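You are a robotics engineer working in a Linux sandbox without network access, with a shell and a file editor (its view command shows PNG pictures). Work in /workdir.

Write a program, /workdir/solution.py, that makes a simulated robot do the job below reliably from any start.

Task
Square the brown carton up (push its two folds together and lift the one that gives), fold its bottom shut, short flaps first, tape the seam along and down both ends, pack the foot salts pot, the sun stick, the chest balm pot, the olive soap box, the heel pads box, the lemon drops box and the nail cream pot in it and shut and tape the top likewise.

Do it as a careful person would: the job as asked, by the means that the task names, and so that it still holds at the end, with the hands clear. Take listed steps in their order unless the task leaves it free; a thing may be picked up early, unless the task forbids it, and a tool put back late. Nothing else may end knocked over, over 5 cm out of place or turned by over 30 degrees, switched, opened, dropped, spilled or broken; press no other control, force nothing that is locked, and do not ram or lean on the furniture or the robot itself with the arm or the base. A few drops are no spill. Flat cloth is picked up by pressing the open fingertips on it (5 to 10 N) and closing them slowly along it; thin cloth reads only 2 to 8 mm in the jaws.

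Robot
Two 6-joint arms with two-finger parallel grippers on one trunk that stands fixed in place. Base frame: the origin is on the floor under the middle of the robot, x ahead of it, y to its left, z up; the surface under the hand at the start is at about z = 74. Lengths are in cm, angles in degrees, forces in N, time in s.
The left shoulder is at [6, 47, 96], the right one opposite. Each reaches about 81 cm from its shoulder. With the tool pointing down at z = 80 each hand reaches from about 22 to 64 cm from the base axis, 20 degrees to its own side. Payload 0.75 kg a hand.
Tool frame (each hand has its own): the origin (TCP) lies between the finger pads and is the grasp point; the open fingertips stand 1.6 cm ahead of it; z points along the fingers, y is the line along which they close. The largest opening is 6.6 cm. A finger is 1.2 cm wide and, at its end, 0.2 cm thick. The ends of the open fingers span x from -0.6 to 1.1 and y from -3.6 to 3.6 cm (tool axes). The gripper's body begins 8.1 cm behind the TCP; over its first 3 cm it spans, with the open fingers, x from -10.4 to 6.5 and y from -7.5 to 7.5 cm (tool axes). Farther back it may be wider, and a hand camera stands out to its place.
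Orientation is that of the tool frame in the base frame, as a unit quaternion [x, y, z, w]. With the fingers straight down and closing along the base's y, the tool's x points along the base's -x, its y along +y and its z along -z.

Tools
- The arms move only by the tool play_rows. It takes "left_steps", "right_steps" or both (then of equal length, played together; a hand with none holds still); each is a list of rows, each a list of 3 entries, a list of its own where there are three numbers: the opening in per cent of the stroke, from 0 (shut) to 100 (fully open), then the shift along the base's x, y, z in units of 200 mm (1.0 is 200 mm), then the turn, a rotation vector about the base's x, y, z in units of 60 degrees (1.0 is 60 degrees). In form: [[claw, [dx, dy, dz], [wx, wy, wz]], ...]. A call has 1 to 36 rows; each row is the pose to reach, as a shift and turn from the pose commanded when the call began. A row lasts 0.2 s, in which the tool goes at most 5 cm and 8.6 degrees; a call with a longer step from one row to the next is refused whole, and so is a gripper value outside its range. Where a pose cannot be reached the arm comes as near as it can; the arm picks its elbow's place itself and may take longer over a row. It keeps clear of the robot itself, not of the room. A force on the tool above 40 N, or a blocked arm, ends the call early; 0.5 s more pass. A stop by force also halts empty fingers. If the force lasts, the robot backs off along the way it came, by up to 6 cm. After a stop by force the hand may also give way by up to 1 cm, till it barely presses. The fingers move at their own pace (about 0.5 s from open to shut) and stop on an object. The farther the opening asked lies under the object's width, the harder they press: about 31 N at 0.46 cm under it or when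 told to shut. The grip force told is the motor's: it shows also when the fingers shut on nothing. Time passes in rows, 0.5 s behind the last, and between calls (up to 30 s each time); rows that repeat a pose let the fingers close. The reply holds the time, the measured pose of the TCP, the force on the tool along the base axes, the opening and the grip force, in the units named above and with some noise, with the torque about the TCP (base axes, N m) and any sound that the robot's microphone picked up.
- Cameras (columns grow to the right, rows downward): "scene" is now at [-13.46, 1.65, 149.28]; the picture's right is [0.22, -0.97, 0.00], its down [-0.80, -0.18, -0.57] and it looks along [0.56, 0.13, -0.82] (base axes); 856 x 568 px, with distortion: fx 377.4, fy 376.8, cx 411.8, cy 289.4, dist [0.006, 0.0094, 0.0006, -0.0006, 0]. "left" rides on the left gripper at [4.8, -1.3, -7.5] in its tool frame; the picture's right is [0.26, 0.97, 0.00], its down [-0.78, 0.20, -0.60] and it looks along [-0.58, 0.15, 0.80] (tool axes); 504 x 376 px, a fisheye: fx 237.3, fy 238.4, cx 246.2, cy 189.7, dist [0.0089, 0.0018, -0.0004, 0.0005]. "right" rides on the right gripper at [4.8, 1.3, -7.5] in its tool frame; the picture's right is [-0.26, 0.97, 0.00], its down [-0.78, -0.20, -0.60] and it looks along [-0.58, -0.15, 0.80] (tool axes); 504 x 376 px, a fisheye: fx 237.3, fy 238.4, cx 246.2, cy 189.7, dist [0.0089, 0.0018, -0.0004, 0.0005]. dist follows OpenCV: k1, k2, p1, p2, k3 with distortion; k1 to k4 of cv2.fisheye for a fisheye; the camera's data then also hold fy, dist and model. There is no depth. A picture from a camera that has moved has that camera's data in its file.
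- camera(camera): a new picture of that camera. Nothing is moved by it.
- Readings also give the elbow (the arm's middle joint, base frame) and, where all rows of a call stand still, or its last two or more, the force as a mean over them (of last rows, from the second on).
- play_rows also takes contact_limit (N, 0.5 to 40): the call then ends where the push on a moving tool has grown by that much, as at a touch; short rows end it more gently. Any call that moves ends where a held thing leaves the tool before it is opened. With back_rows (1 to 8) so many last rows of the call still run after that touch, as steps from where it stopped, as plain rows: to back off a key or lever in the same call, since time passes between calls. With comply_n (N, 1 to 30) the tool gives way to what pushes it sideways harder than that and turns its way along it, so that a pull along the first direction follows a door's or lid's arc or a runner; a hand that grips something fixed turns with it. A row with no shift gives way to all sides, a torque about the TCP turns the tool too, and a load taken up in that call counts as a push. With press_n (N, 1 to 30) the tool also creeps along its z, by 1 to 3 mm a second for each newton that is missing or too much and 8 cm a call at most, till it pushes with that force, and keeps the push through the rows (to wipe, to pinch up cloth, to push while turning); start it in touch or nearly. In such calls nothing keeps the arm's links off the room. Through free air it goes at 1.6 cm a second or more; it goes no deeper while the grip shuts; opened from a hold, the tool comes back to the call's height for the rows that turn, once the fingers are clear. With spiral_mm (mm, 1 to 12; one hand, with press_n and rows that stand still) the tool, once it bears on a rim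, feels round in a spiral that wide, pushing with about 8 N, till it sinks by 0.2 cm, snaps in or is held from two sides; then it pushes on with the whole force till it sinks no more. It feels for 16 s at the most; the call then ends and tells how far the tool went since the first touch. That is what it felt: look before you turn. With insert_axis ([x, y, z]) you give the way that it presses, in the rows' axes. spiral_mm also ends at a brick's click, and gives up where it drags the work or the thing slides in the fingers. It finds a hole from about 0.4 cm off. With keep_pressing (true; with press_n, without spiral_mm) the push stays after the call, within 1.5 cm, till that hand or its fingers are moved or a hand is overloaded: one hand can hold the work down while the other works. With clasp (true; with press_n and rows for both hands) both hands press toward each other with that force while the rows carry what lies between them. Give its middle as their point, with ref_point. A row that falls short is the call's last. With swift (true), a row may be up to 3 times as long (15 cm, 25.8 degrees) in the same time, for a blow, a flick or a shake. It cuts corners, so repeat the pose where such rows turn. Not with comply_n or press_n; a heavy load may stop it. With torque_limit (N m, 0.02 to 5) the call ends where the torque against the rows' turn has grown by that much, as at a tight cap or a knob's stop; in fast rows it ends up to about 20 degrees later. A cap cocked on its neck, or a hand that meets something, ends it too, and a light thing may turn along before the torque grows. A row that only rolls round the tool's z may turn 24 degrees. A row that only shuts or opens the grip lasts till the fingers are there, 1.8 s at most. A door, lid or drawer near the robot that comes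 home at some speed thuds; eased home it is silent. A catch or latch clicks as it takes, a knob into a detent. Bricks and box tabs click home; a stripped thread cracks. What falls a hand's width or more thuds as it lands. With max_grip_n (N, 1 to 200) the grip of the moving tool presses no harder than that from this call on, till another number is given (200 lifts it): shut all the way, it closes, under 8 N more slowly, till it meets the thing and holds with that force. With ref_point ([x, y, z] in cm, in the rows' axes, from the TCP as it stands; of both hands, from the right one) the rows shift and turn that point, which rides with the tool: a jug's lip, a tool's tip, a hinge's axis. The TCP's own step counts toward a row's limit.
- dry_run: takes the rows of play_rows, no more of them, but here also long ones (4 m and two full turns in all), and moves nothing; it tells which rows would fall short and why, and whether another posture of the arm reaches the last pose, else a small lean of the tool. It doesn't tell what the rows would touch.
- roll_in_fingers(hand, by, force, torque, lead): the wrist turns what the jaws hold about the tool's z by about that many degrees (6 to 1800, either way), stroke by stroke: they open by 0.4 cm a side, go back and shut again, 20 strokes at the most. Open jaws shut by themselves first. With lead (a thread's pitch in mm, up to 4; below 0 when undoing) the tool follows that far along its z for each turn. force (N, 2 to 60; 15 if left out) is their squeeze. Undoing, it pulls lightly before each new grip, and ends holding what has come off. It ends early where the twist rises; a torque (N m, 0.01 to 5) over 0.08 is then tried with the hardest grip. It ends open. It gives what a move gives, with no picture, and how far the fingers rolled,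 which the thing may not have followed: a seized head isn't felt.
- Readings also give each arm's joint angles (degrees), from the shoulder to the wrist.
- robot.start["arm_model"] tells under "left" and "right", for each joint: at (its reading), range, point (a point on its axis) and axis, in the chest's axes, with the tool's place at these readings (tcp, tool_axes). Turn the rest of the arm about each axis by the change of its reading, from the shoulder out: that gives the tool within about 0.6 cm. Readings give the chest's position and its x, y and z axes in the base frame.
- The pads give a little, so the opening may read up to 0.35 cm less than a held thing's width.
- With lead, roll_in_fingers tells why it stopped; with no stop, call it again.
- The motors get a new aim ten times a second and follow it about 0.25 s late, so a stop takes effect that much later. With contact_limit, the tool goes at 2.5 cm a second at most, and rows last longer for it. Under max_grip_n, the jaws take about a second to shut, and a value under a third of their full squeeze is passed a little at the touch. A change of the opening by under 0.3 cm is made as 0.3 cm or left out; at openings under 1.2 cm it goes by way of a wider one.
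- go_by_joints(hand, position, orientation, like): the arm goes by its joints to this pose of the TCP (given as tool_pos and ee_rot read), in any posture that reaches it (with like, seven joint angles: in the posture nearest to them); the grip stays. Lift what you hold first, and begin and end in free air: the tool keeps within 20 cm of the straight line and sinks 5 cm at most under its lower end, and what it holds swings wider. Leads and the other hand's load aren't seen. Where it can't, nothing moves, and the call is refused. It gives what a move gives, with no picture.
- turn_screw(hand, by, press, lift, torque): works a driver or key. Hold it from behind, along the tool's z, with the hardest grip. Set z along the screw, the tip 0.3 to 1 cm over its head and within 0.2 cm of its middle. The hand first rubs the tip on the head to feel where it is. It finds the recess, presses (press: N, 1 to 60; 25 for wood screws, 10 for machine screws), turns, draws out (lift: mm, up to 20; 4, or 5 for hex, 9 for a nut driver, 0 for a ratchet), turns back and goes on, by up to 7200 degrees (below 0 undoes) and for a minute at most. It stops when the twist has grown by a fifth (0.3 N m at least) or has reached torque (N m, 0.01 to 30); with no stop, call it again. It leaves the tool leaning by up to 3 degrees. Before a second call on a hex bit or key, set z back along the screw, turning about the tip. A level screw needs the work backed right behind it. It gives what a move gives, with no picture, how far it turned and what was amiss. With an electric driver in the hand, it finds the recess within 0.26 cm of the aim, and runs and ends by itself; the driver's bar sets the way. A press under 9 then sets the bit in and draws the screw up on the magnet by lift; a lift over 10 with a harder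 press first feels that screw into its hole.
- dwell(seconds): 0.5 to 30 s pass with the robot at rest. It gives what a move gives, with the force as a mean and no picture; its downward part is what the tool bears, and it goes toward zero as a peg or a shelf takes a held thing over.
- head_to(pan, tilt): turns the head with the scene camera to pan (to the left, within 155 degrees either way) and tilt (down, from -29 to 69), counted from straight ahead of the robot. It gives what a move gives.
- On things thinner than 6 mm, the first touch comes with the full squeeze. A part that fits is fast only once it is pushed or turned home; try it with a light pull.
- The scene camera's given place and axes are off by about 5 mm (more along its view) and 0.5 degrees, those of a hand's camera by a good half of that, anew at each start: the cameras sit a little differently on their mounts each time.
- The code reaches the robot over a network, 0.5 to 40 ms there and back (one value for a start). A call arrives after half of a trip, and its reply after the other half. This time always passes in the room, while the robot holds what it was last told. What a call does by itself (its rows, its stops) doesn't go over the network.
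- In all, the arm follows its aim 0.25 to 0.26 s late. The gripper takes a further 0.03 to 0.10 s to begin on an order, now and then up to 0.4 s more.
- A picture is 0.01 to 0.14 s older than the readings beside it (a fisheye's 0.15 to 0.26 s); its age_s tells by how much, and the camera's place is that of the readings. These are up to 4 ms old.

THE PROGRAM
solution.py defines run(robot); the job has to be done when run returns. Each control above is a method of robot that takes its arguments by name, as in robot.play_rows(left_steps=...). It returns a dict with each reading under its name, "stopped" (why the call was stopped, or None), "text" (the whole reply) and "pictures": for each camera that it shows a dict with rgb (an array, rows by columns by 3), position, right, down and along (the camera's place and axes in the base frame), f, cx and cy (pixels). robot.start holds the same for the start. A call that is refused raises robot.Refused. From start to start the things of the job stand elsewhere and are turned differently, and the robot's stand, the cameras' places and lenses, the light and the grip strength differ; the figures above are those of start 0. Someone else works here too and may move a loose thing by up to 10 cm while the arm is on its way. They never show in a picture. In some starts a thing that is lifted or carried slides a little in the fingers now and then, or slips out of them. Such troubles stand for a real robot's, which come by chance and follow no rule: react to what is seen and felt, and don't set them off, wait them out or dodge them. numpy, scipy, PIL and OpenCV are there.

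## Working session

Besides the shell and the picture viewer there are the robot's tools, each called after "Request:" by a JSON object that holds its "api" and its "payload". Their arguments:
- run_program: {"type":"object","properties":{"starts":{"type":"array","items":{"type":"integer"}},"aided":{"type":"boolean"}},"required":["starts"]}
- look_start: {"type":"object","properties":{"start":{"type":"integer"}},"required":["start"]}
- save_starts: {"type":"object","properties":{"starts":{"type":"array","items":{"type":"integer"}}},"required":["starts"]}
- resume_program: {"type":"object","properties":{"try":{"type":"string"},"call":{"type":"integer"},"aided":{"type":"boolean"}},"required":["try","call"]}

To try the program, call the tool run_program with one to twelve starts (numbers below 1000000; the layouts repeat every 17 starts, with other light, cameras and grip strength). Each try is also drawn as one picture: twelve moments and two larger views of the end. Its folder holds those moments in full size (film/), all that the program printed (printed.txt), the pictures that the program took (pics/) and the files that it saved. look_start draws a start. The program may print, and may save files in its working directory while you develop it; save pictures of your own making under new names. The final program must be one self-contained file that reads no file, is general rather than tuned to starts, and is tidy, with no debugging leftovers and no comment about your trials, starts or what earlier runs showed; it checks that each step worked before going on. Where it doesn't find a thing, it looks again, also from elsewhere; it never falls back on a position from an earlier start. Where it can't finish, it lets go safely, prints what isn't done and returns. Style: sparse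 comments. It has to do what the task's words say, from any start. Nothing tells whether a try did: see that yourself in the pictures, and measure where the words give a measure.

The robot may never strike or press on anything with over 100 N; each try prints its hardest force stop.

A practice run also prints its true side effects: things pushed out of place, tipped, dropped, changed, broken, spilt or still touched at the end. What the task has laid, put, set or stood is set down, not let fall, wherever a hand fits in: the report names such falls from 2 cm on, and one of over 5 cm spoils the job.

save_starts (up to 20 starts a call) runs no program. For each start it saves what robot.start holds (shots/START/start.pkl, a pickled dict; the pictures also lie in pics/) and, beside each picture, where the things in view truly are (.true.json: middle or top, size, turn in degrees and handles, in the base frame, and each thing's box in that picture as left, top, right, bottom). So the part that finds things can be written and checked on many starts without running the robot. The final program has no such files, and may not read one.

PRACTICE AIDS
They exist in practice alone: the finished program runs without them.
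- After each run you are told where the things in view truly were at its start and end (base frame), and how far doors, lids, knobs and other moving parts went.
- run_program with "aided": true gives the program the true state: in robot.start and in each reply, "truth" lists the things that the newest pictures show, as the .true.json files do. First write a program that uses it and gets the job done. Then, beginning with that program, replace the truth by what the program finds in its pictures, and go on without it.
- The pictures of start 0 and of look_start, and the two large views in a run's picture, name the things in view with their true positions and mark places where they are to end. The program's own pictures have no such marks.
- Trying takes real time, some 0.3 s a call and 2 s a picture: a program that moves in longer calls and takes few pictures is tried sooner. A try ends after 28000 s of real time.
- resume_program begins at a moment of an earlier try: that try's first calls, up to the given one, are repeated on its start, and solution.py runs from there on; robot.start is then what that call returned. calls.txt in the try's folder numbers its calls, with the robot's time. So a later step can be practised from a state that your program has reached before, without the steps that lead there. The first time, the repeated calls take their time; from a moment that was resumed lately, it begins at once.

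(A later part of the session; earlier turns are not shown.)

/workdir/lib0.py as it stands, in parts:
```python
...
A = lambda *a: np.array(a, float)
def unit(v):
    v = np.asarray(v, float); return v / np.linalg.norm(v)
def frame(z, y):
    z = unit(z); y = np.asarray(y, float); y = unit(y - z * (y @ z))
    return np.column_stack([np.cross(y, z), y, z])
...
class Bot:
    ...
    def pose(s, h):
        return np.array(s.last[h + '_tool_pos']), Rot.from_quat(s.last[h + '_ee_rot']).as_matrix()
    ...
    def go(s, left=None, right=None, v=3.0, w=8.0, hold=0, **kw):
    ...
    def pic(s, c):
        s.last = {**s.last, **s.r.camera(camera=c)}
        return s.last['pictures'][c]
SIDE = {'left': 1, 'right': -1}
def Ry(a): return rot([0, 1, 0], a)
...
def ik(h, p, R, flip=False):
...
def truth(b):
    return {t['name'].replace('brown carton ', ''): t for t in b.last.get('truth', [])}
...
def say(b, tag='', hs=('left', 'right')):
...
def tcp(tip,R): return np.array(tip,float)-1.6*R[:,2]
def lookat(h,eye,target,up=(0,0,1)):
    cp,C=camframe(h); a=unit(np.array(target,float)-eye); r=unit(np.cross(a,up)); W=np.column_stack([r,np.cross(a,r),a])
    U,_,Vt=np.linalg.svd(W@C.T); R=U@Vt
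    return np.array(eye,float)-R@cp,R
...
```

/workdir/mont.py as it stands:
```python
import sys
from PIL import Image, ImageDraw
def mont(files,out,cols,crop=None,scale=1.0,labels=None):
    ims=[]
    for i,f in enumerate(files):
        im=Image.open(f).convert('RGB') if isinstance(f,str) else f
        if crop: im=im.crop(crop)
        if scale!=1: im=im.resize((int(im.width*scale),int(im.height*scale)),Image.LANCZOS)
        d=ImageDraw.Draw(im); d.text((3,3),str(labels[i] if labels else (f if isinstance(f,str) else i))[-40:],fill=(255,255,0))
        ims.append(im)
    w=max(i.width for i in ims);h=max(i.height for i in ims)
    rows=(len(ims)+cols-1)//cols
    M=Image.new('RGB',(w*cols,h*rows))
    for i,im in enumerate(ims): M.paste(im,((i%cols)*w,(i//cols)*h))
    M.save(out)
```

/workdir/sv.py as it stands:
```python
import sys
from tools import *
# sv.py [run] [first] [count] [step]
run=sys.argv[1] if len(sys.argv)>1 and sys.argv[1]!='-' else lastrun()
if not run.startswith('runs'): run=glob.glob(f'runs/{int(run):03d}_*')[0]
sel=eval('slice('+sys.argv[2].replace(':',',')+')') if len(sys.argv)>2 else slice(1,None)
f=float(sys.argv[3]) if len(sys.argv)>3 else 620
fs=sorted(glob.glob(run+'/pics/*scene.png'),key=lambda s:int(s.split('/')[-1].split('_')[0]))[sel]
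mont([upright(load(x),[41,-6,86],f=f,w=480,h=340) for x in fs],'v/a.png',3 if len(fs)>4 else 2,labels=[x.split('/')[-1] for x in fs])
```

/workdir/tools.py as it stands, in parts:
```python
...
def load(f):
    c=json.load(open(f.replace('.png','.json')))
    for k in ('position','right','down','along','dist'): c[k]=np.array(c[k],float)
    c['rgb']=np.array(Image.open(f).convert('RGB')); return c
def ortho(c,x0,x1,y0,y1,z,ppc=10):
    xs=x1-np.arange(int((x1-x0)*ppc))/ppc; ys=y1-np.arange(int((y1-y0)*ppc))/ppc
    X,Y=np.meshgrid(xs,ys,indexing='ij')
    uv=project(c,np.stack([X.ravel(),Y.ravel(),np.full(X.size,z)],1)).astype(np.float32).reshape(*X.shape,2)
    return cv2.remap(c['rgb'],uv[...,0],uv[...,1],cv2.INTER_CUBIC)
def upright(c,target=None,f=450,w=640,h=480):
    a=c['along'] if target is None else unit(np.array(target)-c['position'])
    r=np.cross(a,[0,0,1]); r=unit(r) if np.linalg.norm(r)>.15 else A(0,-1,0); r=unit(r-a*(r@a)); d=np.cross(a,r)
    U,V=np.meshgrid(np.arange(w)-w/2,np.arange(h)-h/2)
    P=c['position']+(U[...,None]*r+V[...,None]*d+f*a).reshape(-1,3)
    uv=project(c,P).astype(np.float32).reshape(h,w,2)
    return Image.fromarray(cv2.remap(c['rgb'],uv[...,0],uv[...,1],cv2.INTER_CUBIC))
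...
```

View /workdir/v/a.png

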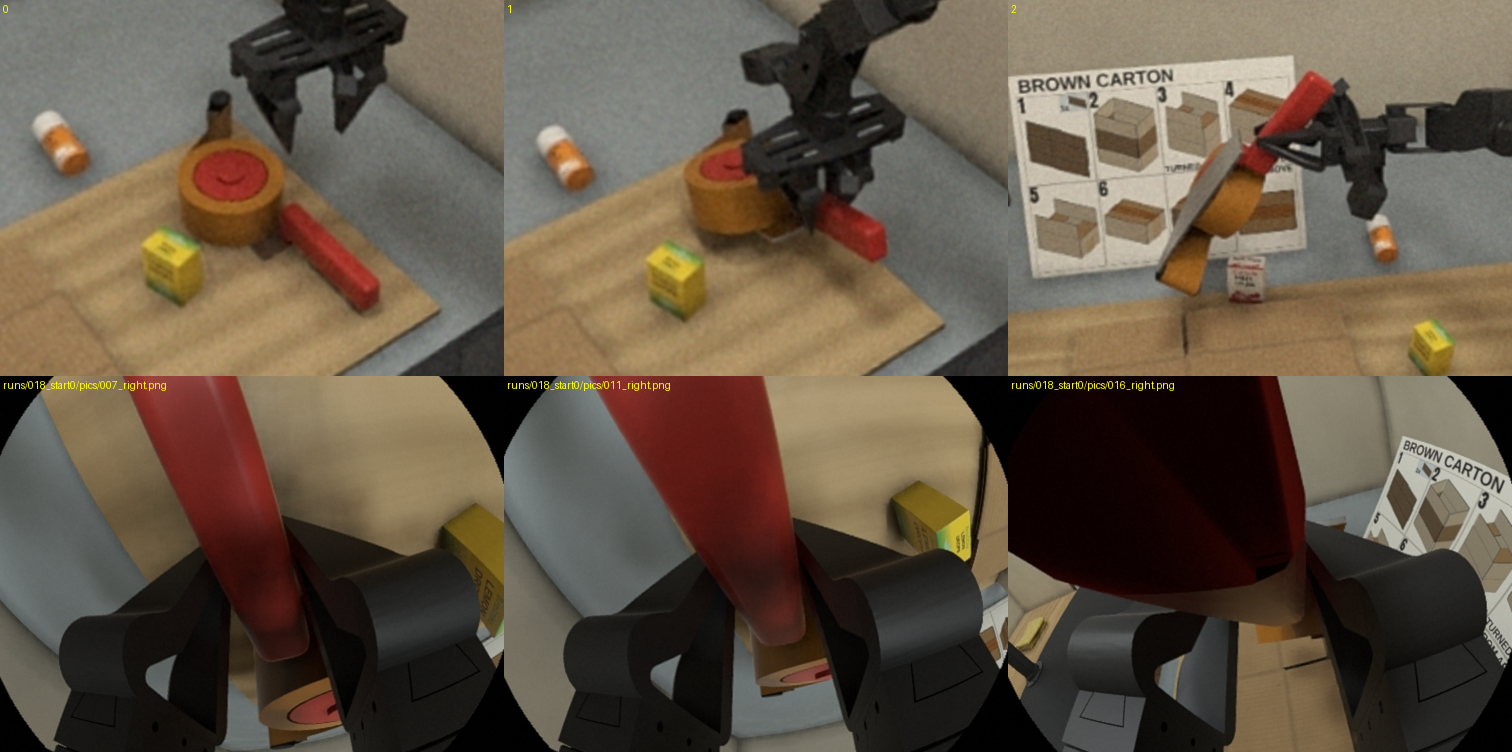

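```bash
cd /workdir; cat >> lib0.py <<'E'
def gunframe(t,lean):
    t=unit(t); l=math.radians(lean); z=A(0,0,1)
    u=-(z*math.cos(l)+t*math.sin(l)); v=z*math.sin(l)-t*math.cos(l)
    return np.column_stack([u,v,np.cross(u,v)])
def guntrue(b,sg=1):
    t=truth(b)['red tape gun']; p,R=b.pose('right'); h=A(*t['handles'][0]); d=A(*t['centre'])-h
    v=R[:,1]*sg; u=unit(d-(d@v)*v); G=np.column_stack([u,v,np.cross(u,v)])
    return h+23.5*u-3.3*v,G
E
cat > e1.py <<'E'
def run(robot):
    b=Bot(robot); b.grip['right']=0; b.pic('scene')
    o,G=guntrue(b); p,R=b.pose('right'); po,Ro=G.T@(p-o),G.T@R
    print(po,Ro)
    def T(roller,lean): G=gunframe([-1,0,0],lean); return (np.array(roller)+G@po,G@Ro,0)
    def rep(tag):
        b.pic('scene'); b.pic('left'); o,G=guntrue(b); print(tag,'roller',o,'u',G[:,0],[t['name'] for t in b.last['truth'] if 'tape' in t['name']],b.last['right_ft_force'],b.last['right_wrist_torque'],b.last['text'][:200])
    pl,Rl=lookat('left',A(42,10,88),[42,-12,90],up=(0,0,-1)); print(ik('left',pl,Rl))
    b.go(left=[(pl+A(0,0,10),Rl,100),(pl,Rl,100)],right=[T([48,-12,82],10)],v=3); rep('over')
    b.go(right=[T([48,-12,76.5],10)],v=.7,hold=2); rep('press')
    b.go(right=[T([42,-12,76.5],10)],v=.7,hold=2); rep('drag')
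    b.go(right=[T([35,-12,76.5],10)],v=.7,hold=2); rep('drag2')
    b.go(right=[T([35,-12,82],10)],v=.7,hold=2); rep('lift')
E
cat lib0.py e1.py > solution.py
```

```text
(no output)
```

Request:
{"api": "resume_program", "payload": {"try": "018_start0", "call": 14, "aided": true}}

```text
start 0: the program ran to its end; ended at 34 s after 16 calls; force stops 0; side effects: pk gun is still touched; picture: runs/019_start0/film.png
truly, at the start (base frame, cm): brown carton middle [42.1, 3.8, 75.1], turned -90.0 degrees; foot salts pot middle [58.0, 31.0, 78.6], turned 7.0 degrees; brown carton inside top [37.6, 3.8, 82.7], turned -90.0 degrees; sun stick middle [66.0, -32.1, 75.7], turned -95.0 degrees; chest balm pot middle [47.1, 28.7, 77.0], turned 162.0 degrees; olive soap box middle [39.6, 19.2, 78.6], turned -70.0 degrees; heel pads box middle [57.5, -9.6, 78.4], turned -106.0 degrees; lemon drops box middle [42.0, -31.5, 77.9], turned 17.0 degrees; nail cream pot middle [34.1, 29.8, 77.4], turned 127.0 degrees; brown carton back bottom flap middle [33.2, -11.2, 76.0], turned to 0.0 degrees (shut 90.0, open 0.0); brown carton back wall middle [42.1, -11.2, 76.0], turned to 178.0 degrees (shut 90.0, open 0.0); packing board middle [42.1, -3.7, 74.4], turned -90.0 degrees; brown carton front bottom flap middle [33.2, 3.8, 75.1], turned to 0.0 degrees (shut 90.0, open 0.0); brown carton left bottom flap middle [33.6, 7.3, 75.7], turned to 0.0 degrees (shut 90.0, open 0.0); brown carton back top flap middle [50.9, -11.2, 76.0], turned to 0.0 degrees (shut 90.0, open 0.0); brown carton left wall middle [42.1, 7.3, 75.7], turned to 2.0 degrees (shut 90.0, open 0.0)
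truly, at the end (base frame, cm): foot salts pot middle [58.0, 31.0, 78.6], turned 7.0 degrees; brown carton inside top [37.6, 3.8, 82.7], turned -90.0 degrees; sun stick middle [66.0, -32.1, 75.7], turned -95.0 degrees; chest balm pot middle [47.1, 28.7, 77.0], turned 162.0 degrees; olive soap box middle [39.6, 19.2, 78.6], turned -70.0 degrees; heel pads box middle [57.5, -9.6, 78.4], turned -106.0 degrees; lemon drops box middle [42.0, -31.5, 77.9], turned 17.0 degrees; nail cream pot middle [34.1, 29.8, 77.4], turned 127.0 degrees; red tape gun middle [36.9, -12.3, 95.5], turned -2.0 degrees; brown carton left wall middle [42.1, 7.3, 75.7], turned to 2.0 degrees (shut 90.0, open 0.0); packing board middle [42.1, -3.7, 74.4], turned -90.0 degrees; brown carton front top flap middle [50.9, 3.8, 75.1], turned to 0.0 degrees (shut 90.0, open 0.0); brown carton left top flap middle [50.6, 7.3, 75.7], turned to 0.0 degrees (shut 90.0, open 0.0); brown carton front bottom flap middle [33.2, 3.8, 75.1], turned to 0.0 degrees (shut 90.0, open 0.0); brown carton left bottom flap middle [33.6, 7.3, 75.7], turned to 0.0 degrees (shut 90.0, open 0.0); brown carton back wall middle [42.1, -11.2, 76.0], turned to 178.0 degrees (shut 90.0, open 0.0)
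truly, parts that move: brown carton back bottom flap turns from 90 (shut) to 0 (open) degrees: 0 at the start, 0 to 0 on the way, 0 at the end; brown carton back wall turns from 90 (shut) to 0 (open) degrees: 178 at the start, 178 to 178 on the way, 178 at the end; brown carton front bottom flap turns from 90 (shut) to 0 (open) degrees: 0 at the start, 0 to 0 on the way, 0 at the end; brown carton left bottom flap turns from 90 (shut) to 0 (open) degrees: 0 at the start, 0 to 0 on the way, 0 at the end; brown carton back top flap turns from 90 (shut) to 0 (open) degrees: 0 at the start, 0 to 0 on the way, 0 at the end; brown carton left wall turns from 90 (shut) to 0 (open) degrees: 2 at the start, 2 to 2 on the way, 2 at the end; brown carton left top flap turns from 90 (shut) to 0 (open) degrees: 0 at the start, 0 to 0 on the way, 0 at the end; brown carton front top flap turns from 90 (shut) to 0 (open) degrees: 0 at the start, 0 to 0 on the way, 0 at the end
[-19.71   2.77  -0.82] [[-0.79  0.    0.61]
 [ 0.    1.   -0.  ]
 [-0.61  0.   -0.79]]
[  38.77   35.66   91.5    81.86   42.17 -126.9 ]
over roller [ 47.46 -12.1   80.57] u [ 0.15 -0.   -0.99] ['red tape gun'] [11.2, 5.2, -6.5] [0.14, 0.33, 0.15] taken
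press roller [ 48.05 -11.96  77.19] u [ 0.17  0.01 -0.98] ['red tape gun'] [2.2, 0.2, 4.4] [-0.16, 0.26, 0.19] taken
drag roller [ 42.73 -12.03  77.19] u [ 0.18  0.01 -0.98] ['red tape gun'] [7.0, 3.5, 4.6] [0.07, 0.07, 0.28] taken
drag2 roller [ 35.6  -12.09  77.19] u [ 0.18  0.   -0.98] ['red tape gun'] [6.4, 4.2, 3.7] [0.11, 0.06, 0.22] taken
lift roller [ 34.31 -12.65  80.88] u [ 0.15 -0.02 -0.99] ['red tape gun'] [1.4, 1.9, -10.1] [0.09, 0.03, -0.23] taken
```

```bash
cd /workdir; python3 -c "
from tools import *
r='runs/019_start0/pics/'
fs=sorted(glob.glob(r+'*.png'))
sc=[f for f in fs if 'scene' in f][-4:]; rr=[f for f in fs if 'left' in f][-4:]
mont([upright(load(s),[42,-12,80],f=1100,w=400,h=340) for s in sc]+[upright(load(s),[42,-12,80],f=400,w=400,h=340) for s in rr],'v/a.png',4)"
```

```text
(no output)
```

View /workdir/v/a.png

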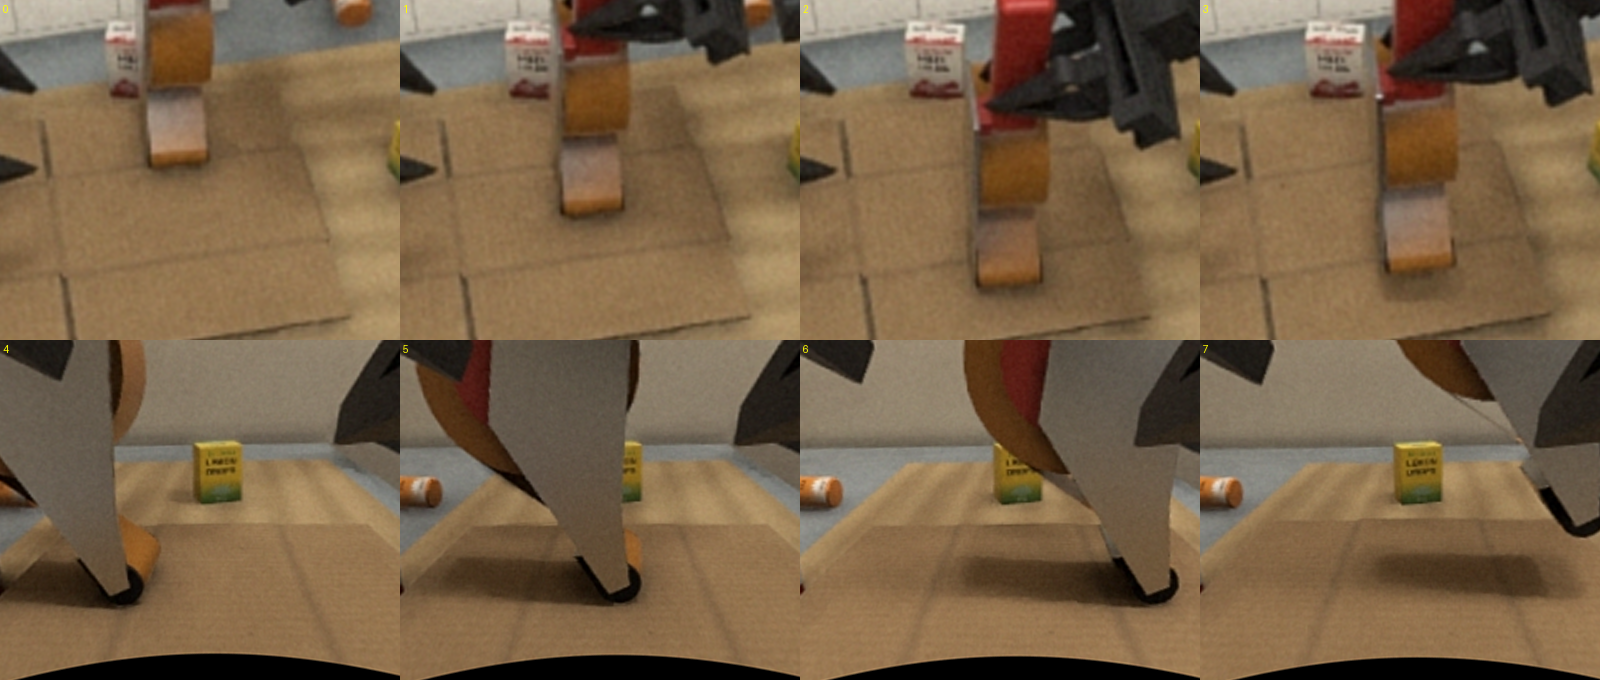

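```bash
cd /workdir; cat > e1.py <<'E'
def run(robot):
    b=Bot(robot); b.grip['right']=0; b.pic('scene')
    o,G=guntrue(b); p,R=b.pose('right'); po,Ro=G.T@(p-o),G.T@R
    def T(roller,lean,t=(-1,0,0)): G=gunframe(t,lean); return (np.array(roller)+G@po,G@Ro,0)
    def rep(tag):
        b.pic('scene'); b.pic('left'); o,G=guntrue(b); print(tag,'roller',o,'u',G[:,0],[t['name'] for t in b.last['truth'] if 'tape' in t['name']],b.last['right_ft_force'],b.last['right_wrist_torque'])
    def go(*a,**k):
        b.go(right=list(a),v=.7,w=4,hold=2,**k); print(b.last['text'][:60],'...',b.last['text'][-100:])
    go(T([42,-12,82],0)); go(T([42,-12,73.5],0)); rep('press')
    go(T([34,-12,73.5],0)); rep('drag')
    go(T([50,-12,73.5],0)); rep('back')
    go(T([50,-12,74.5],-35)); rep('lean-35')
    go(T([38,-12,74.5],-35)); rep('drag')
    go(T([38,-12,84],-35)); rep('lift')
E
cat lib0.py e1.py > solution.py
```

```text
(no output)
```

Request:
{"api": "resume_program", "payload": {"try": "019_start0", "call": 30, "aided": true}}

```text
start 0: the program ran to its end; ended at 61 s after 20 calls; force stops 0; side effects: pk gun is still touched; picture: runs/020_start0/film.png
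truly, at the start (base frame, cm): brown carton middle [42.1, 3.8, 75.1], turned -90.0 degrees; foot salts pot middle [58.0, 31.0, 78.6], turned 7.0 degrees; brown carton inside top [37.6, 3.8, 82.7], turned -90.0 degrees; sun stick middle [66.0, -32.1, 75.7], turned -95.0 degrees; chest balm pot middle [47.1, 28.7, 77.0], turned 162.0 degrees; olive soap box middle [39.6, 19.2, 78.6], turned -70.0 degrees; heel pads box middle [57.5, -9.6, 78.4], turned -106.0 degrees; lemon drops box middle [42.0, -31.5, 77.9], turned 17.0 degrees; nail cream pot middle [34.1, 29.8, 77.4], turned 127.0 degrees; brown carton back bottom flap middle [33.2, -11.2, 76.0], turned to 0.0 degrees (shut 90.0, open 0.0); brown carton back wall middle [42.1, -11.2, 76.0], turned to 178.0 degrees (shut 90.0, open 0.0); packing board middle [42.1, -3.7, 74.4], turned -90.0 degrees; brown carton front bottom flap middle [33.2, 3.8, 75.1], turned to 0.0 degrees (shut 90.0, open 0.0); brown carton left bottom flap middle [33.6, 7.3, 75.7], turned to 0.0 degrees (shut 90.0, open 0.0); brown carton back top flap middle [50.9, -11.2, 76.0], turned to 0.0 degrees (shut 90.0, open 0.0); brown carton left wall middle [42.1, 7.3, 75.7], turned to 2.0 degrees (shut 90.0, open 0.0)
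truly, at the end (base frame, cm): foot salts pot middle [58.0, 31.0, 78.6], turned 7.0 degrees; brown carton inside top [34.9, 4.8, 82.7], turned -97.0 degrees; sun stick middle [66.0, -32.1, 75.7], turned -95.0 degrees; chest balm pot middle [47.1, 28.7, 77.0], turned 162.0 degrees; olive soap box middle [39.6, 19.2, 78.6], turned -70.0 degrees; heel pads box middle [62.6, -11.4, 75.9], turned -105.0 degrees; lemon drops box middle [42.0, -31.5, 77.9], turned 17.0 degrees; nail cream pot middle [34.1, 29.8, 77.4], turned 127.0 degrees; red tape gun middle [46.9, -11.6, 93.9], turned 173.0 degrees; brown carton left wall middle [39.7, 7.8, 75.7], turned to 2.0 degrees (shut 90.0, open 0.0); brown carton front top flap middle [48.1, 3.2, 75.1], turned to 0.0 degrees (shut 90.0, open 0.0); packing board middle [42.1, -3.7, 74.4], turned -90.0 degrees; brown carton left top flap middle [48.2, 6.7, 75.7], turned to 0.0 degrees (shut 90.0, open 0.0); brown carton back wall middle [37.5, -10.6, 76.0], turned to 178.0 degrees (shut 90.0, open 0.0); brown carton front bottom flap middle [30.5, 5.3, 75.1], turned to 0.0 degrees (shut 90.0, open 0.0); brown carton back top flap middle [46.3, -11.7, 76.0], turned to 0.0 degrees (shut 90.0, open 0.0)
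truly, parts that move: brown carton back bottom flap turns from 90 (shut) to 0 (open) degrees: 0 at the start, 0 to 0 on the way, 0 at the end; brown carton back wall turns from 90 (shut) to 0 (open) degrees: 178 at the start, 178 to 178 on the way, 178 at the end; brown carton front bottom flap turns from 90 (shut) to 0 (open) degrees: 0 at the start, 0 to 0 on the way, 0 at the end; brown carton left bottom flap turns from 90 (shut) to 0 (open) degrees: 0 at the start, 0 to 0 on the way, 0 at the end; brown carton back top flap turns from 90 (shut) to 0 (open) degrees: 0 at the start, 0 to 0 on the way, 0 at the end; brown carton left wall turns from 90 (shut) to 0 (open) degrees: 2 at the start, 2 to 2 on the way, 2 at the end; brown carton left top flap turns from 90 (shut) to 0 (open) degrees: 0 at the start, 0 to 0 on the way, 0 at the end; brown carton front top flap turns from 90 (shut) to 0 (open) degrees: 0 at the start, 0 to 0 on the way, 0 at the end
time_s: 37.8
left_tool_pos: [41.87, 1.03, 88.35]
left_ee_rot ... chest axes: [[1.0, 0.0, -0.0001], [0.0, 1.0, 0.0], [0.0001, 0.0, 1.0]]
head pan, tilt: [-10.1, 50.0]
time_s: 41.3
left_tool_pos: [41.86, 1.04, 88.3]
left_ee_rot: ... chest axes: [[1.0, 0.0, 0.0001], [0.0, 1.0, 0.0], [-0.0001, 0.0, 1.0]]
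head pan, tilt: [-10.1, 50.0]
press roller [ 42.86 -11.23  77.07] u [ 0.02  0.03 -1.  ] ['red tape gun'] [4.4, 0.5, 14.6] [0.03, 0.63, 0.27]
time_s: 44.7
left_tool_pos: [41.88, 1.03, 88.25]
left_ee_rot ... chest axes: [[1.0, 0.0, 0.0001], [0.0, 1.0, 0.0], [-0.0001, 0.0, 1.0]]
head pan, tilt: [-10.1, 50.0]
drag roller [ 35.24 -11.2   76.98] u [ 0.01  0.03 -1.  ] ['red tape gun'] [5.9, 2.5, 13.9] [0.12, 0.62, 0.3]
time_s: 50.2
left_tool_pos: [41.88, 1.04, 88.2]
left_ee_rot: ... chest axes: [[1.0, 0.0, 0.0001], [0.0, 1.0, 0.0], [-0.0001, 0.0, 1.0]]
head pan, tilt: [-10.1, 50.0]
back roller [ 49.2  -13.28  75.73] u [-0.03 -0.1  -0.99] ['red tape gun'] [-12.4, -3.4, 3.5] [0.07, 0.81, -0.14]
time_s: 53.0
left_tool_pos: [41.88, 1.07, 88.21]
left_ee_rot ...  96.0]
chest axes: [[1.0, 0.0, 0.0], [0.0, 1.0, 0.0], [0.0, 0.0, 1.0]]
head pan, tilt: [-10.1, 50.0]
lean-35 roller [ 50.21 -11.53  75.12] u [-0.32 -0.02 -0.95] ['red tape gun'] [-0.2, 0.0, 2.5] [0.09, 0.12, -0.13]
time_s: 57.5
left_tool_pos: [41.88, 1.07, 88.18]
left_ee_rot ...  96.0]
chest axes: [[1.0, 0.0, 0.0], [0.0, 1.0, 0.0], [0.0, 0.0, 1.0]]
head pan, tilt: [-10.1, 50.0]
drag roller [ 38.59 -11.09  75.8 ] u [-0.37  0.07 -0.93] ['red tape gun'] [12.2, 1.9, 6.8] [0.11, 0.88, 0.21]
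time_s: 61.3
left_tool_pos: [41.88, 1.08, 88.16]
left_ee_rot ... chest axes: [[1.0, 0.0, -0.0001], [0.0, 1.0, 0.0], [0.0001, 0.0, 1.0]]
head pan, tilt: [-10.1, 50.0]
lift roller [ 37.59 -10.94  82.36] u [-0.35  0.04 -0.94] ['red tape gun'] [2.3, 1.0, -10.1] [0.12, -0.18, -0.2]
```

```bash
cd /workdir; python3 -c "
from tools import *
r='runs/020_start0/pics/'
fs=sorted(glob.glob(r+'*.png'))
sc=[f for f in fs if 'scene' in f][-6:]; rr=[f for f in fs if 'left' in f][-6:]
mont([upright(load(s),[42,-12,80],f=900,w=300,h=300) for s in sc]+[upright(load(s),[42,-12,81],f=260,w=300,h=300) for s in rr],'v/a.png',6)"
```

```text
(no output)
```

View /workdir/v/a.png

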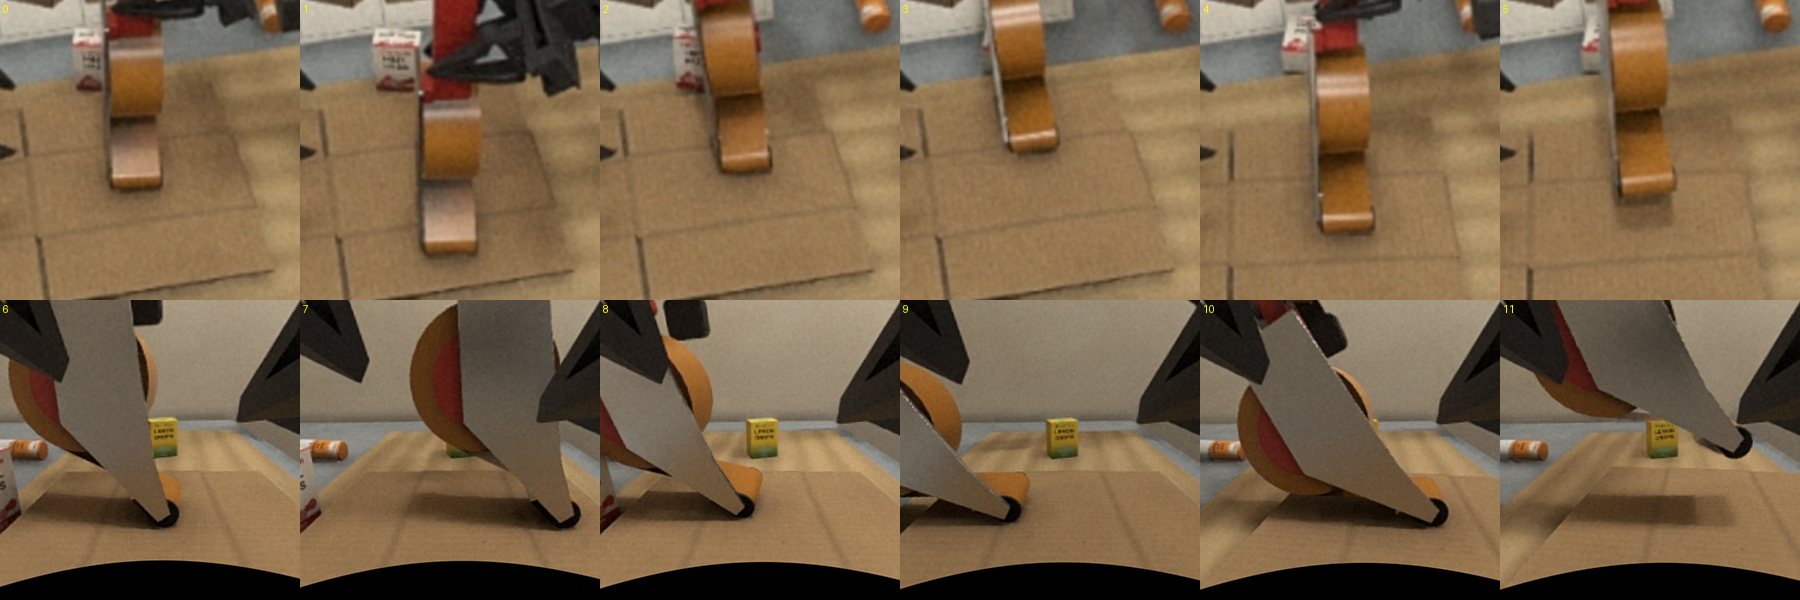

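```bash
cd /workdir; cat > e1.py <<'E'
def run(robot):
    b=Bot(robot); b.grip['right']=0; b.pic('scene')
    o,G=guntrue(b); p,R=b.pose('right'); po,Ro=G.T@(p-o),G.T@R
    def T(roller,lean,t=(-1,0,0)): G=gunframe(t,lean); return (np.array(roller)+G@po,G@Ro,0)
    def rep(tag):
        b.pic('scene'); o,G=guntrue(b); print(tag,'roller',o,'u',G[:,0],[t['name'] for t in b.last['truth'] if 'tape' in t['name']],b.last['right_ft_force'],b.last['right_wrist_torque'],[k for k in b.last if 'left' not in k and 'right' not in k])
    def go(*a,**k):
        b.go(right=list(a),v=.7,w=4,hold=2,**k)
    pl,Rl=b.pose('left')
    b.go(left=[(pl+A(0,0,14),Rl,100),(pl+A(0,25,18),Rl,100)],v=4)
    b.go(right=[T([41,7.3,84],20)],v=3)
    go(T([41,7.3,75],20)); rep('press')
    robot.dwell(seconds=2)
    go(T([32,7.3,75],20)); rep('drag')
    go(T([32,7.3,84],20)); rep('lift')
    b.go(right=[T([44,-20,88],20)],v=3); rep('away')
E
cat lib0.py e1.py > solution.py
```

```text
(no output)
```

Request:
{"api": "resume_program", "payload": {"try": "019_start0", "call": 30, "aided": true}}

```text
start 0: the program ran to its end; ended at 54 s after 12 calls; force stops 0; side effects: pk gun is still touched; picture: runs/021_start0/film.png
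truly, at the start (base frame, cm): brown carton middle [42.1, 3.8, 75.1], turned -90.0 degrees; foot salts pot middle [58.0, 31.0, 78.6], turned 7.0 degrees; brown carton inside top [37.6, 3.8, 82.7], turned -90.0 degrees; sun stick middle [66.0, -32.1, 75.7], turned -95.0 degrees; chest balm pot middle [47.1, 28.7, 77.0], turned 162.0 degrees; olive soap box middle [39.6, 19.2, 78.6], turned -70.0 degrees; heel pads box middle [57.5, -9.6, 78.4], turned -106.0 degrees; lemon drops box middle [42.0, -31.5, 77.9], turned 17.0 degrees; nail cream pot middle [34.1, 29.8, 77.4], turned 127.0 degrees; brown carton back bottom flap middle [33.2, -11.2, 76.0], turned to 0.0 degrees (shut 90.0, open 0.0); brown carton back wall middle [42.1, -11.2, 76.0], turned to 178.0 degrees (shut 90.0, open 0.0); packing board middle [42.1, -3.7, 74.4], turned -90.0 degrees; brown carton front bottom flap middle [33.2, 3.8, 75.1], turned to 0.0 degrees (shut 90.0, open 0.0); brown carton left bottom flap middle [33.6, 7.3, 75.7], turned to 0.0 degrees (shut 90.0, open 0.0); brown carton back top flap middle [50.9, -11.2, 76.0], turned to 0.0 degrees (shut 90.0, open 0.0); brown carton left wall middle [42.1, 7.3, 75.7], turned to 2.0 degrees (shut 90.0, open 0.0)
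truly, at the end (base frame, cm): foot salts pot middle [58.0, 31.0, 78.6], turned 7.0 degrees; brown carton inside top [37.6, 3.8, 82.7], turned -90.0 degrees; sun stick middle [66.0, -32.1, 75.7], turned -95.0 degrees; chest balm pot middle [47.1, 28.7, 77.0], turned 162.0 degrees; olive soap box middle [39.6, 19.2, 78.6], turned -70.0 degrees; heel pads box middle [57.5, -9.6, 78.4], turned -106.0 degrees; lemon drops box middle [42.0, -31.5, 77.9], turned 17.0 degrees; nail cream pot middle [34.1, 29.8, 77.4], turned 127.0 degrees; red tape gun middle [44.0, -19.9, 103.1], turned 3.0 degrees; brown carton back wall middle [42.1, -11.2, 76.0], turned to 178.0 degrees (shut 90.0, open 0.0); brown carton back bottom flap middle [33.2, -11.2, 76.0], turned to 0.4 degrees (shut 90.0, open 0.0); brown carton back top flap middle [50.9, -11.2, 76.0], turned to 0.0 degrees (shut 90.0, open 0.0); brown carton left wall middle [42.1, 7.3, 75.7], turned to 2.0 degrees (shut 90.0, open 0.0); brown carton left top flap middle [50.6, 7.3, 75.7], turned to 0.0 degrees (shut 90.0, open 0.0); brown carton left bottom flap middle [33.6, 7.3, 75.7], turned to 0.4 degrees (shut 90.0, open 0.0); packing board middle [42.1, -3.7, 74.4], turned -90.0 degrees
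truly, parts that move: brown carton back bottom flap turns from 90 (shut) to 0 (open) degrees: 0 at the start, 0 to 0.4 on the way, 0.4 at the end; brown carton back wall turns from 90 (shut) to 0 (open) degrees: 178 at the start, 178 to 178 on the way, 178 at the end; brown carton front bottom flap turns from 90 (shut) to 0 (open) degrees: 0 at the start, 0 to 0 on the way, -0 at the end; brown carton left bottom flap turns from 90 (shut) to 0 (open) degrees: 0 at the start, 0 to 0.4 on the way, 0.4 at the end; brown carton back top flap turns from 90 (shut) to 0 (open) degrees: 0 at the start, 0 to 0 on the way, 0 at the end; brown carton left wall turns from 90 (shut) to 0 (open) degrees: 2 at the start, 2 to 2 on the way, 2 at the end; brown carton front top flap turns from 90 (shut) to 0 (open) degrees: 0 at the start, 0 to 0 on the way, 0 at the end; brown carton left top flap turns from 90 (shut) to 0 (open) degrees: 0 at the start, 0 to 0 on the way, 0 at the end
press roller [42.11  8.06 77.4 ] u [ 0.38  0.03 -0.93] ['red tape gun'] [-0.3, -0.4, 5.6] [-0.25, 0.16, 0.23] ['stopped', 'text', 'time_s', 'chest position', 'chest axes', 'head pan, tilt', 'truth', 'pictures', 'taken']
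drag roller [34.51  7.89 77.44] u [ 0.41  0.02 -0.91] ['red tape gun'] [5.9, 6.7, 2.3] [0.0, -0.36, 0.3] ['stopped', 'text', 'time_s', 'chest position', 'chest axes', 'head pan, tilt', 'truth', 'pictures', 'taken']
lift roller [32.14  7.25 83.01] u [ 0.35 -0.01 -0.94] ['red tape gun'] [0.6, 2.6, -10.2] [0.25, 0.14, -0.1] ['stopped', 'text', 'time_s', 'chest position', 'chest axes', 'head pan, tilt', 'truth', 'pictures', 'taken']
away roller [ 44.3  -19.7   88.16] u [ 0.34  0.01 -0.94] ['red tape gun'] [5.7, 3.0, -5.6] [-0.08, 0.02, -0.14] ['stopped', 'text', 'time_s', 'chest position', 'chest axes', 'head pan, tilt', 'truth', 'pictures', 'taken']
```

```bash
cd /workdir; python3 -c "
from tools import *
r='runs/021_start0/pics/'
fs=sorted(glob.glob(r+'*.png'))
sc=[f for f in fs if 'scene' in f][-4:]
mont([upright(load(s),[42,4,80],f=900,w=340,h=300) for s in sc],'v/a.png',4)"
```

```text
(no output)
```

View /workdir/v/a.png

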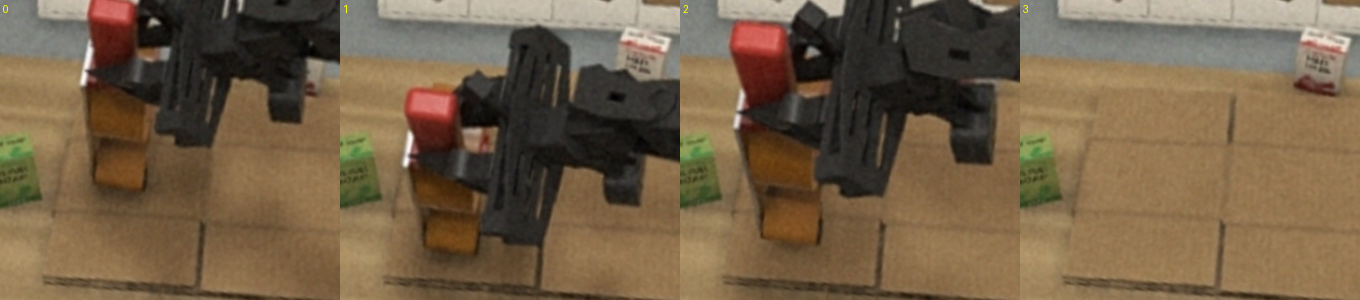

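```bash
cd /workdir; python3 -c "
from tools import *
a=load('runs/018_start0/pics/003_scene.png'); b=load(sorted(glob.glob('runs/021_start0/pics/*scene.png'))[-1])
oa=ortho(a,27,57,-25,18,76,12); ob=ortho(b,27,57,-25,18,76,12)
d=np.clip(128+5*(cv2.GaussianBlur(ob.astype(float),(0,0),2)-cv2.GaussianBlur(oa.astype(float),(0,0),2)),0,255).astype(np.uint8)
mont([Image.fromarray(x) for x in (ob,d)]+[upright(b,[70,-2,88],f=1150,w=516,h=360)],'v/a.png',3)"; ls runs/00[2-5]*/pics/*.png | head -50
```

```text
runs/002_start0/pics/000_left.png
runs/002_start0/pics/000_right.png
runs/002_start0/pics/000_scene.png
runs/002_start0/pics/003_scene.png
runs/002_start0/pics/005_right.png
runs/002_start0/pics/008_right.png
runs/002_start0/pics/010_right.png
runs/002_start0/pics/013_right.png
runs/002_start0/pics/015_right.png
runs/002_start0/pics/017_right.png
runs/002_start0/pics/019_right.png
runs/002_start0/pics/022_right.png
runs/003_start0/pics/000_left.png
runs/003_start0/pics/000_right.png
runs/003_start0/pics/000_scene.png
runs/003_start0/pics/005_right.png
runs/003_start0/pics/009_right.png
runs/003_start0/pics/014_right.png
runs/003_start0/pics/019_right.png
runs/003_start0/pics/024_right.png
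runs/003_start0/pics/029_right.png
runs/003_start0/pics/034_right.png
runs/004_start0/pics/000_left.png
runs/004_start0/pics/000_right.png
runs/004_start0/pics/000_scene.png
runs/004_start0/pics/005_scene.png
runs/004_start0/pics/007_scene.png
runs/004_start0/pics/011_scene.png
runs/005_start0/pics/000_left.png
runs/005_start0/pics/000_right.png
runs/005_start0/pics/000_scene.png
runs/005_start0/pics/005_scene.png
runs/005_start0/pics/007_scene.png
runs/005_start0/pics/011_scene.png
runs/005_start0/pics/017_scene.png
runs/005_start0/pics/025_scene.png
```

View /workdir/v/a.png

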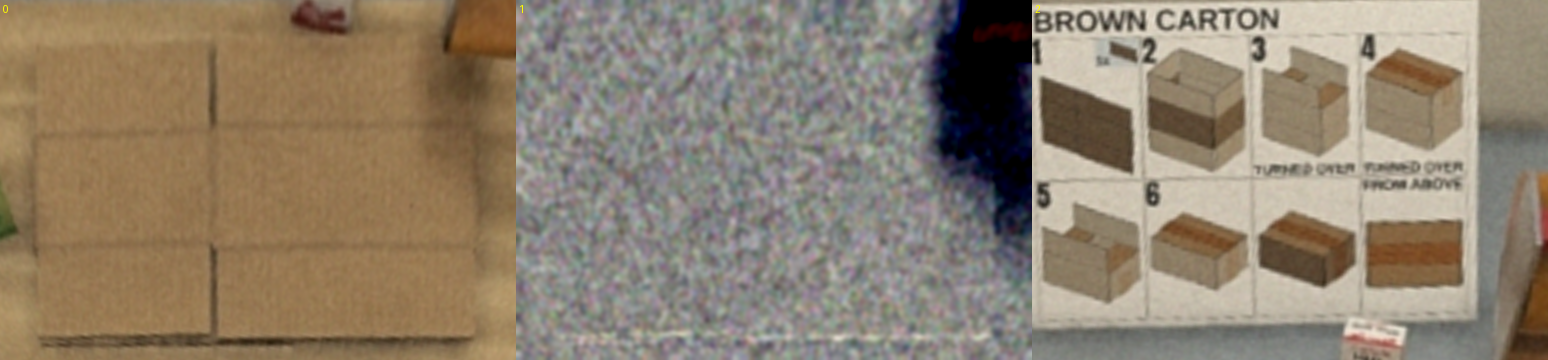

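```bash
cd /workdir; cat > e1.py <<'E'
def run(robot):
    b=Bot(robot); b.pic('scene'); say(b,'start')
    print(b.pose('left')[0],b.pose('right')[0])
    c0=A(41.5,-6.5,82.6)
    def hand(h,c,phi,gap):
        k=SIDE[h]; M=Ry(phi)
        R=frame(-A(-.5,.707*k,.5),A(.707,0,.707)*-k)
        return (tcp(c+M@A(0,k*gap,0),M@R),M@R,100)
    for h in SIDE:
        for phi in (0,45,90):
            p,R,_=hand(h,c0+A(0,0,5),phi,11); print(h,phi,ik(h,p,R),R[:,0])
    up=A(0,0,12)
    both=lambda L,**k: b.go(left=[hand('left',*a) for a in L],right=[hand('right',*a) for a in L],**k)
    b.go(left=[(b.pose('left')[0]*A(1,1,0)+A(0,0,98),None,100)],right=[(b.pose('right')[0]*A(1,1,0)+A(0,0,98),None,100)])
    both([(c0+up,0,16)],v=4); both([(c0,0,14)],v=2); say(b,'beside')
    both([(c0,0,9.6)],v=.7,hold=2); b.pic('scene'); say(b,'clasp')
    both([(c0+A(0,0,9),0,9.6)],v=1,hold=1); b.pic('scene'); say(b,'lift')
    both([(c0+A(0,0,10),p,9.6) for p in range(5,91,5)],v=1.5,w=5,hold=1); b.pic('scene'); say(b,'turned')
    print({n:(t['centre'],t.get('now')) for n,t in truth(b).items() if 'wall' in n or 'flap' in n})
    both([(c0+A(0,0,4.4),90,9.6)],v=.7,hold=2); b.pic('scene'); say(b,'down')
    both([(c0+A(0,0,4.6),90,15)],v=1); both([(c0+A(0,0,16),90,20)],v=3); b.pic('scene'); say(b,'free')
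    print({n:(t['centre'],t.get('now')) for n,t in truth(b).items() if 'wall' in n or 'flap' in n})
E
cat lib0.py e1.py > solution.py
```

```text
(no output)
```

Request:
{"api": "resume_program", "payload": {"try": "017_start3", "call": 37, "aided": true}}

```text
start 3: the program ran to its end; ended at 97 s after 15 calls; force stops 0; side effects: none; picture: runs/022_start3/film.png
truly, at the start (base frame, cm): foot salts pot middle [63.8, 16.5, 77.7], turned -75.0 degrees; brown carton inside top [36.1, 1.3, 82.7], turned -88.0 degrees; sun stick middle [45.9, -31.3, 78.8], turned -70.0 degrees; chest balm pot middle [45.6, 22.1, 77.0], turned -33.0 degrees; olive soap box middle [37.2, 29.0, 78.6], turned -160.0 degrees; heel pads box middle [58.2, -21.8, 78.4], turned 118.0 degrees; lemon drops box middle [31.8, -27.7, 77.9], turned 34.0 degrees; nail cream pot middle [31.4, 22.3, 77.4], turned 12.0 degrees; brown carton back bottom flap middle [32.2, -13.8, 76.0], turned to 0.0 degrees (shut 90.0, open 0.0); brown carton back wall middle [41.1, -13.5, 76.0], turned to 178.0 degrees (shut 90.0, open 0.0); packing board middle [40.8, -6.1, 74.4], turned -88.0 degrees; brown carton front bottom flap middle [31.7, 1.2, 75.1], turned to 0.0 degrees (shut 90.0, open 0.0); brown carton back top flap middle [50.0, -13.3, 76.0], turned to 0.0 degrees (shut 90.0, open 0.0); brown carton left bottom flap middle [32.0, 4.7, 75.7], turned to 0.0 degrees (shut 90.0, open 0.0); brown carton left wall middle [40.5, 4.9, 75.7], turned to 2.0 degrees (shut 90.0, open 0.0); brown carton front top flap middle [49.5, 1.7, 75.1], turned to 0.0 degrees (shut 90.0, open 0.0)
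truly, at the end (base frame, cm): brown carton middle [45.3, -17.1, 79.3], turned -81.0 degrees; foot salts pot middle [63.8, 16.5, 77.7], turned -75.0 degrees; sun stick middle [46.0, -32.1, 78.8], turned -70.0 degrees; chest balm pot middle [46.4, 21.1, 77.0], turned -30.0 degrees; olive soap box middle [37.5, 28.3, 78.6], turned -160.0 degrees; lemon drops box middle [31.9, -28.7, 77.9], turned 32.0 degrees; nail cream pot middle [31.7, 21.5, 77.4], turned 11.0 degrees; brown carton right wall middle [46.1, -24.9, 90.5], turned to 89.1 degrees (shut 90.0, open 0.0); brown carton right bottom flap middle [37.8, -26.4, 90.0], turned to 0.4 degrees (shut 90.0, open 0.0); brown carton right top flap middle [54.5, -23.4, 90.9], turned to 0.0 degrees (shut 90.0, open 0.0); brown carton back wall middle [43.6, -12.1, 93.7], turned to 90.9 degrees (shut 90.0, open 0.0); brown carton back bottom flap middle [34.9, -13.7, 93.2], turned to 0.0 degrees (shut 90.0, open 0.0); brown carton back top flap middle [52.3, -10.4, 94.2], turned to 0.0 degrees (shut 90.0, open 0.0); brown carton front bottom flap middle [36.5, -18.7, 78.9], turned to 1.8 degrees (shut 90.0, open 0.0); brown carton left wall middle [42.7, -4.3, 82.5], turned to 89.1 degrees (shut 90.0, open 0.0); brown carton left top flap middle [51.1, -2.7, 82.9], turned to -0.5 degrees (shut 90.0, open 0.0)
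truly, parts that move: brown carton back bottom flap turns from 90 (shut) to 0 (open) degrees: 0 at the start, 0 to 0 on the way, 0 at the end; brown carton back wall turns from 90 (shut) to 0 (open) degrees: 178 at the start, 45 to 178 on the way, 90.9 at the end; brown carton front bottom flap turns from 90 (shut) to 0 (open) degrees: 0 at the start, 0 to 2 on the way, 1.8 at the end; brown carton back top flap turns from 90 (shut) to 0 (open) degrees: 0 at the start, 0 to 0 on the way, 0 at the end; brown carton left bottom flap turns from 90 (shut) to 0 (open) degrees: 0 at the start, 0 to 0 on the way, 0 at the end; brown carton left wall turns from 90 (shut) to 0 (open) degrees: 2 at the start, 2 to 90.3 on the way, 89.1 at the end; brown carton front top flap turns from 90 (shut) to 0 (open) degrees: 0 at the start, 0 to 1.2 on the way, 1.2 at the end; brown carton right wall turns from 90 (shut) to 0 (open) degrees: 126 at the start, 47.5 to 135 on the way, 89.1 at the end
[start] t75.9 l:d(0.0,0.0,0.0) F(2,-1,-1) o0.2 r:d(0.0,0.0,0.0) F(7,1,-2) o0.0 | a=83  C[41.5, -5.6, 75.1] y-90.0 t0
[41.37 21.08 97.71] [ 41.43 -31.01  93.38]
left 0 [ 47.79  23.21 116.33 162.38  20.23 -41.63] [-0.5  -0.71  0.5 ]
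left 45 [37.49 28.88 94.54 57.8  41.53 87.39] [ 0.   -0.71  0.71]
left 90 [ 30.46  49.06  66.11  60.74  81.55 120.48] [ 0.5  -0.71  0.5 ]
right 0 [ 29.94  13.17 134.88 137.95  32.82 -30.58] [-0.5   0.71  0.5 ]
right 45 [ 21.84  19.14 111.44  60.85  48.72  69.75] [0.   0.71 0.71]
right 90 [ 17.08  39.53  84.87  55.51  86.59 106.48] [0.5  0.71 0.5 ]
[beside] t81.2 l:d(-0.3,0.7,0.1) F(-4,4,5) o6.6 r:d(-0.1,-0.1,0.5) F(-1,-0,4) o6.6 | a=83  C[41.5, -5.6, 75.1] y-90.0 t0
[clasp] t83.5 l:d(-0.4,0.6,0.2) F(-5,7,4) o6.6 r:d(-0.1,-0.7,0.4) F(-5,-5,3) o6.6 | a=55  C[43.4, -5.9, 80.3] y-79.0 t29
[lift] t86.1 l:d(-0.4,0.6,-1.5) F(-0,1,-6) o6.6 r:d(-0.3,-0.5,-0.7) F(1,-1,-7) o6.6 | a=59  C[44.2, -9.3, 84.1] y-79.0 t56
[turned] t90.8 l:d(-0.3,0.3,0.3) F(-12,8,2) o6.6 r:d(-0.1,-0.3,0.1) F(-10,-4,0) o6.5 | a=48 fb=2 C[44.0, -7.9, 86.3] y-43.0 t56
{'front bottom flap': ([36.4, -11.8, 88.6], 2.0), 'back wall': ([45.6, -3.0, 100.7], 132.5), 'left wall': ([39.8, -0.7, 84.8], 47.5), 'right bottom flap': ([42.5, -13.9, 104.4], 0.4), 'back top flap': ([53.2, 1.0, 98.5], 0.0), 'left top flap': ([47.1, 3.1, 82.7], -0.4), 'right wall': ([49.8, -10.1, 102.3], 47.5)}
[down] t93.3 l:d(0.4,0.6,0.7) F(2,1,4) o6.6 r:d(0.2,-0.3,0.6) F(1,-0,3) o6.6 | a=71  C[44.7, -12.2, 84.8] y-83.0 t63
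[free] t96.6 l:d(0.1,0.1,-1.0) F(1,-1,-5) o6.6 r:d(0.2,-0.0,-0.8) F(1,1,-4) o6.6 | a=89 fb=2 C[45.3, -17.1, 79.3] y-81.0 t21
{'right wall': ([46.1, -24.9, 90.5], 89.1), 'right bottom flap': ([37.8, -26.4, 90.0], 0.4), 'right top flap': ([54.5, -23.4, 90.9], 0.0), 'back wall': ([43.6, -12.1, 93.7], 90.9), 'back bottom flap': ([34.8, -13.7, 93.2], 0.0), 'back top flap': ([52.3, -10.5, 94.2], 0.0), 'front bottom flap': ([36.5, -18.7, 78.9], 1.8)}
```

```bash
cd /workdir; python3 sv.py 22 "-6:None" 700
```

```text
(no output)
```

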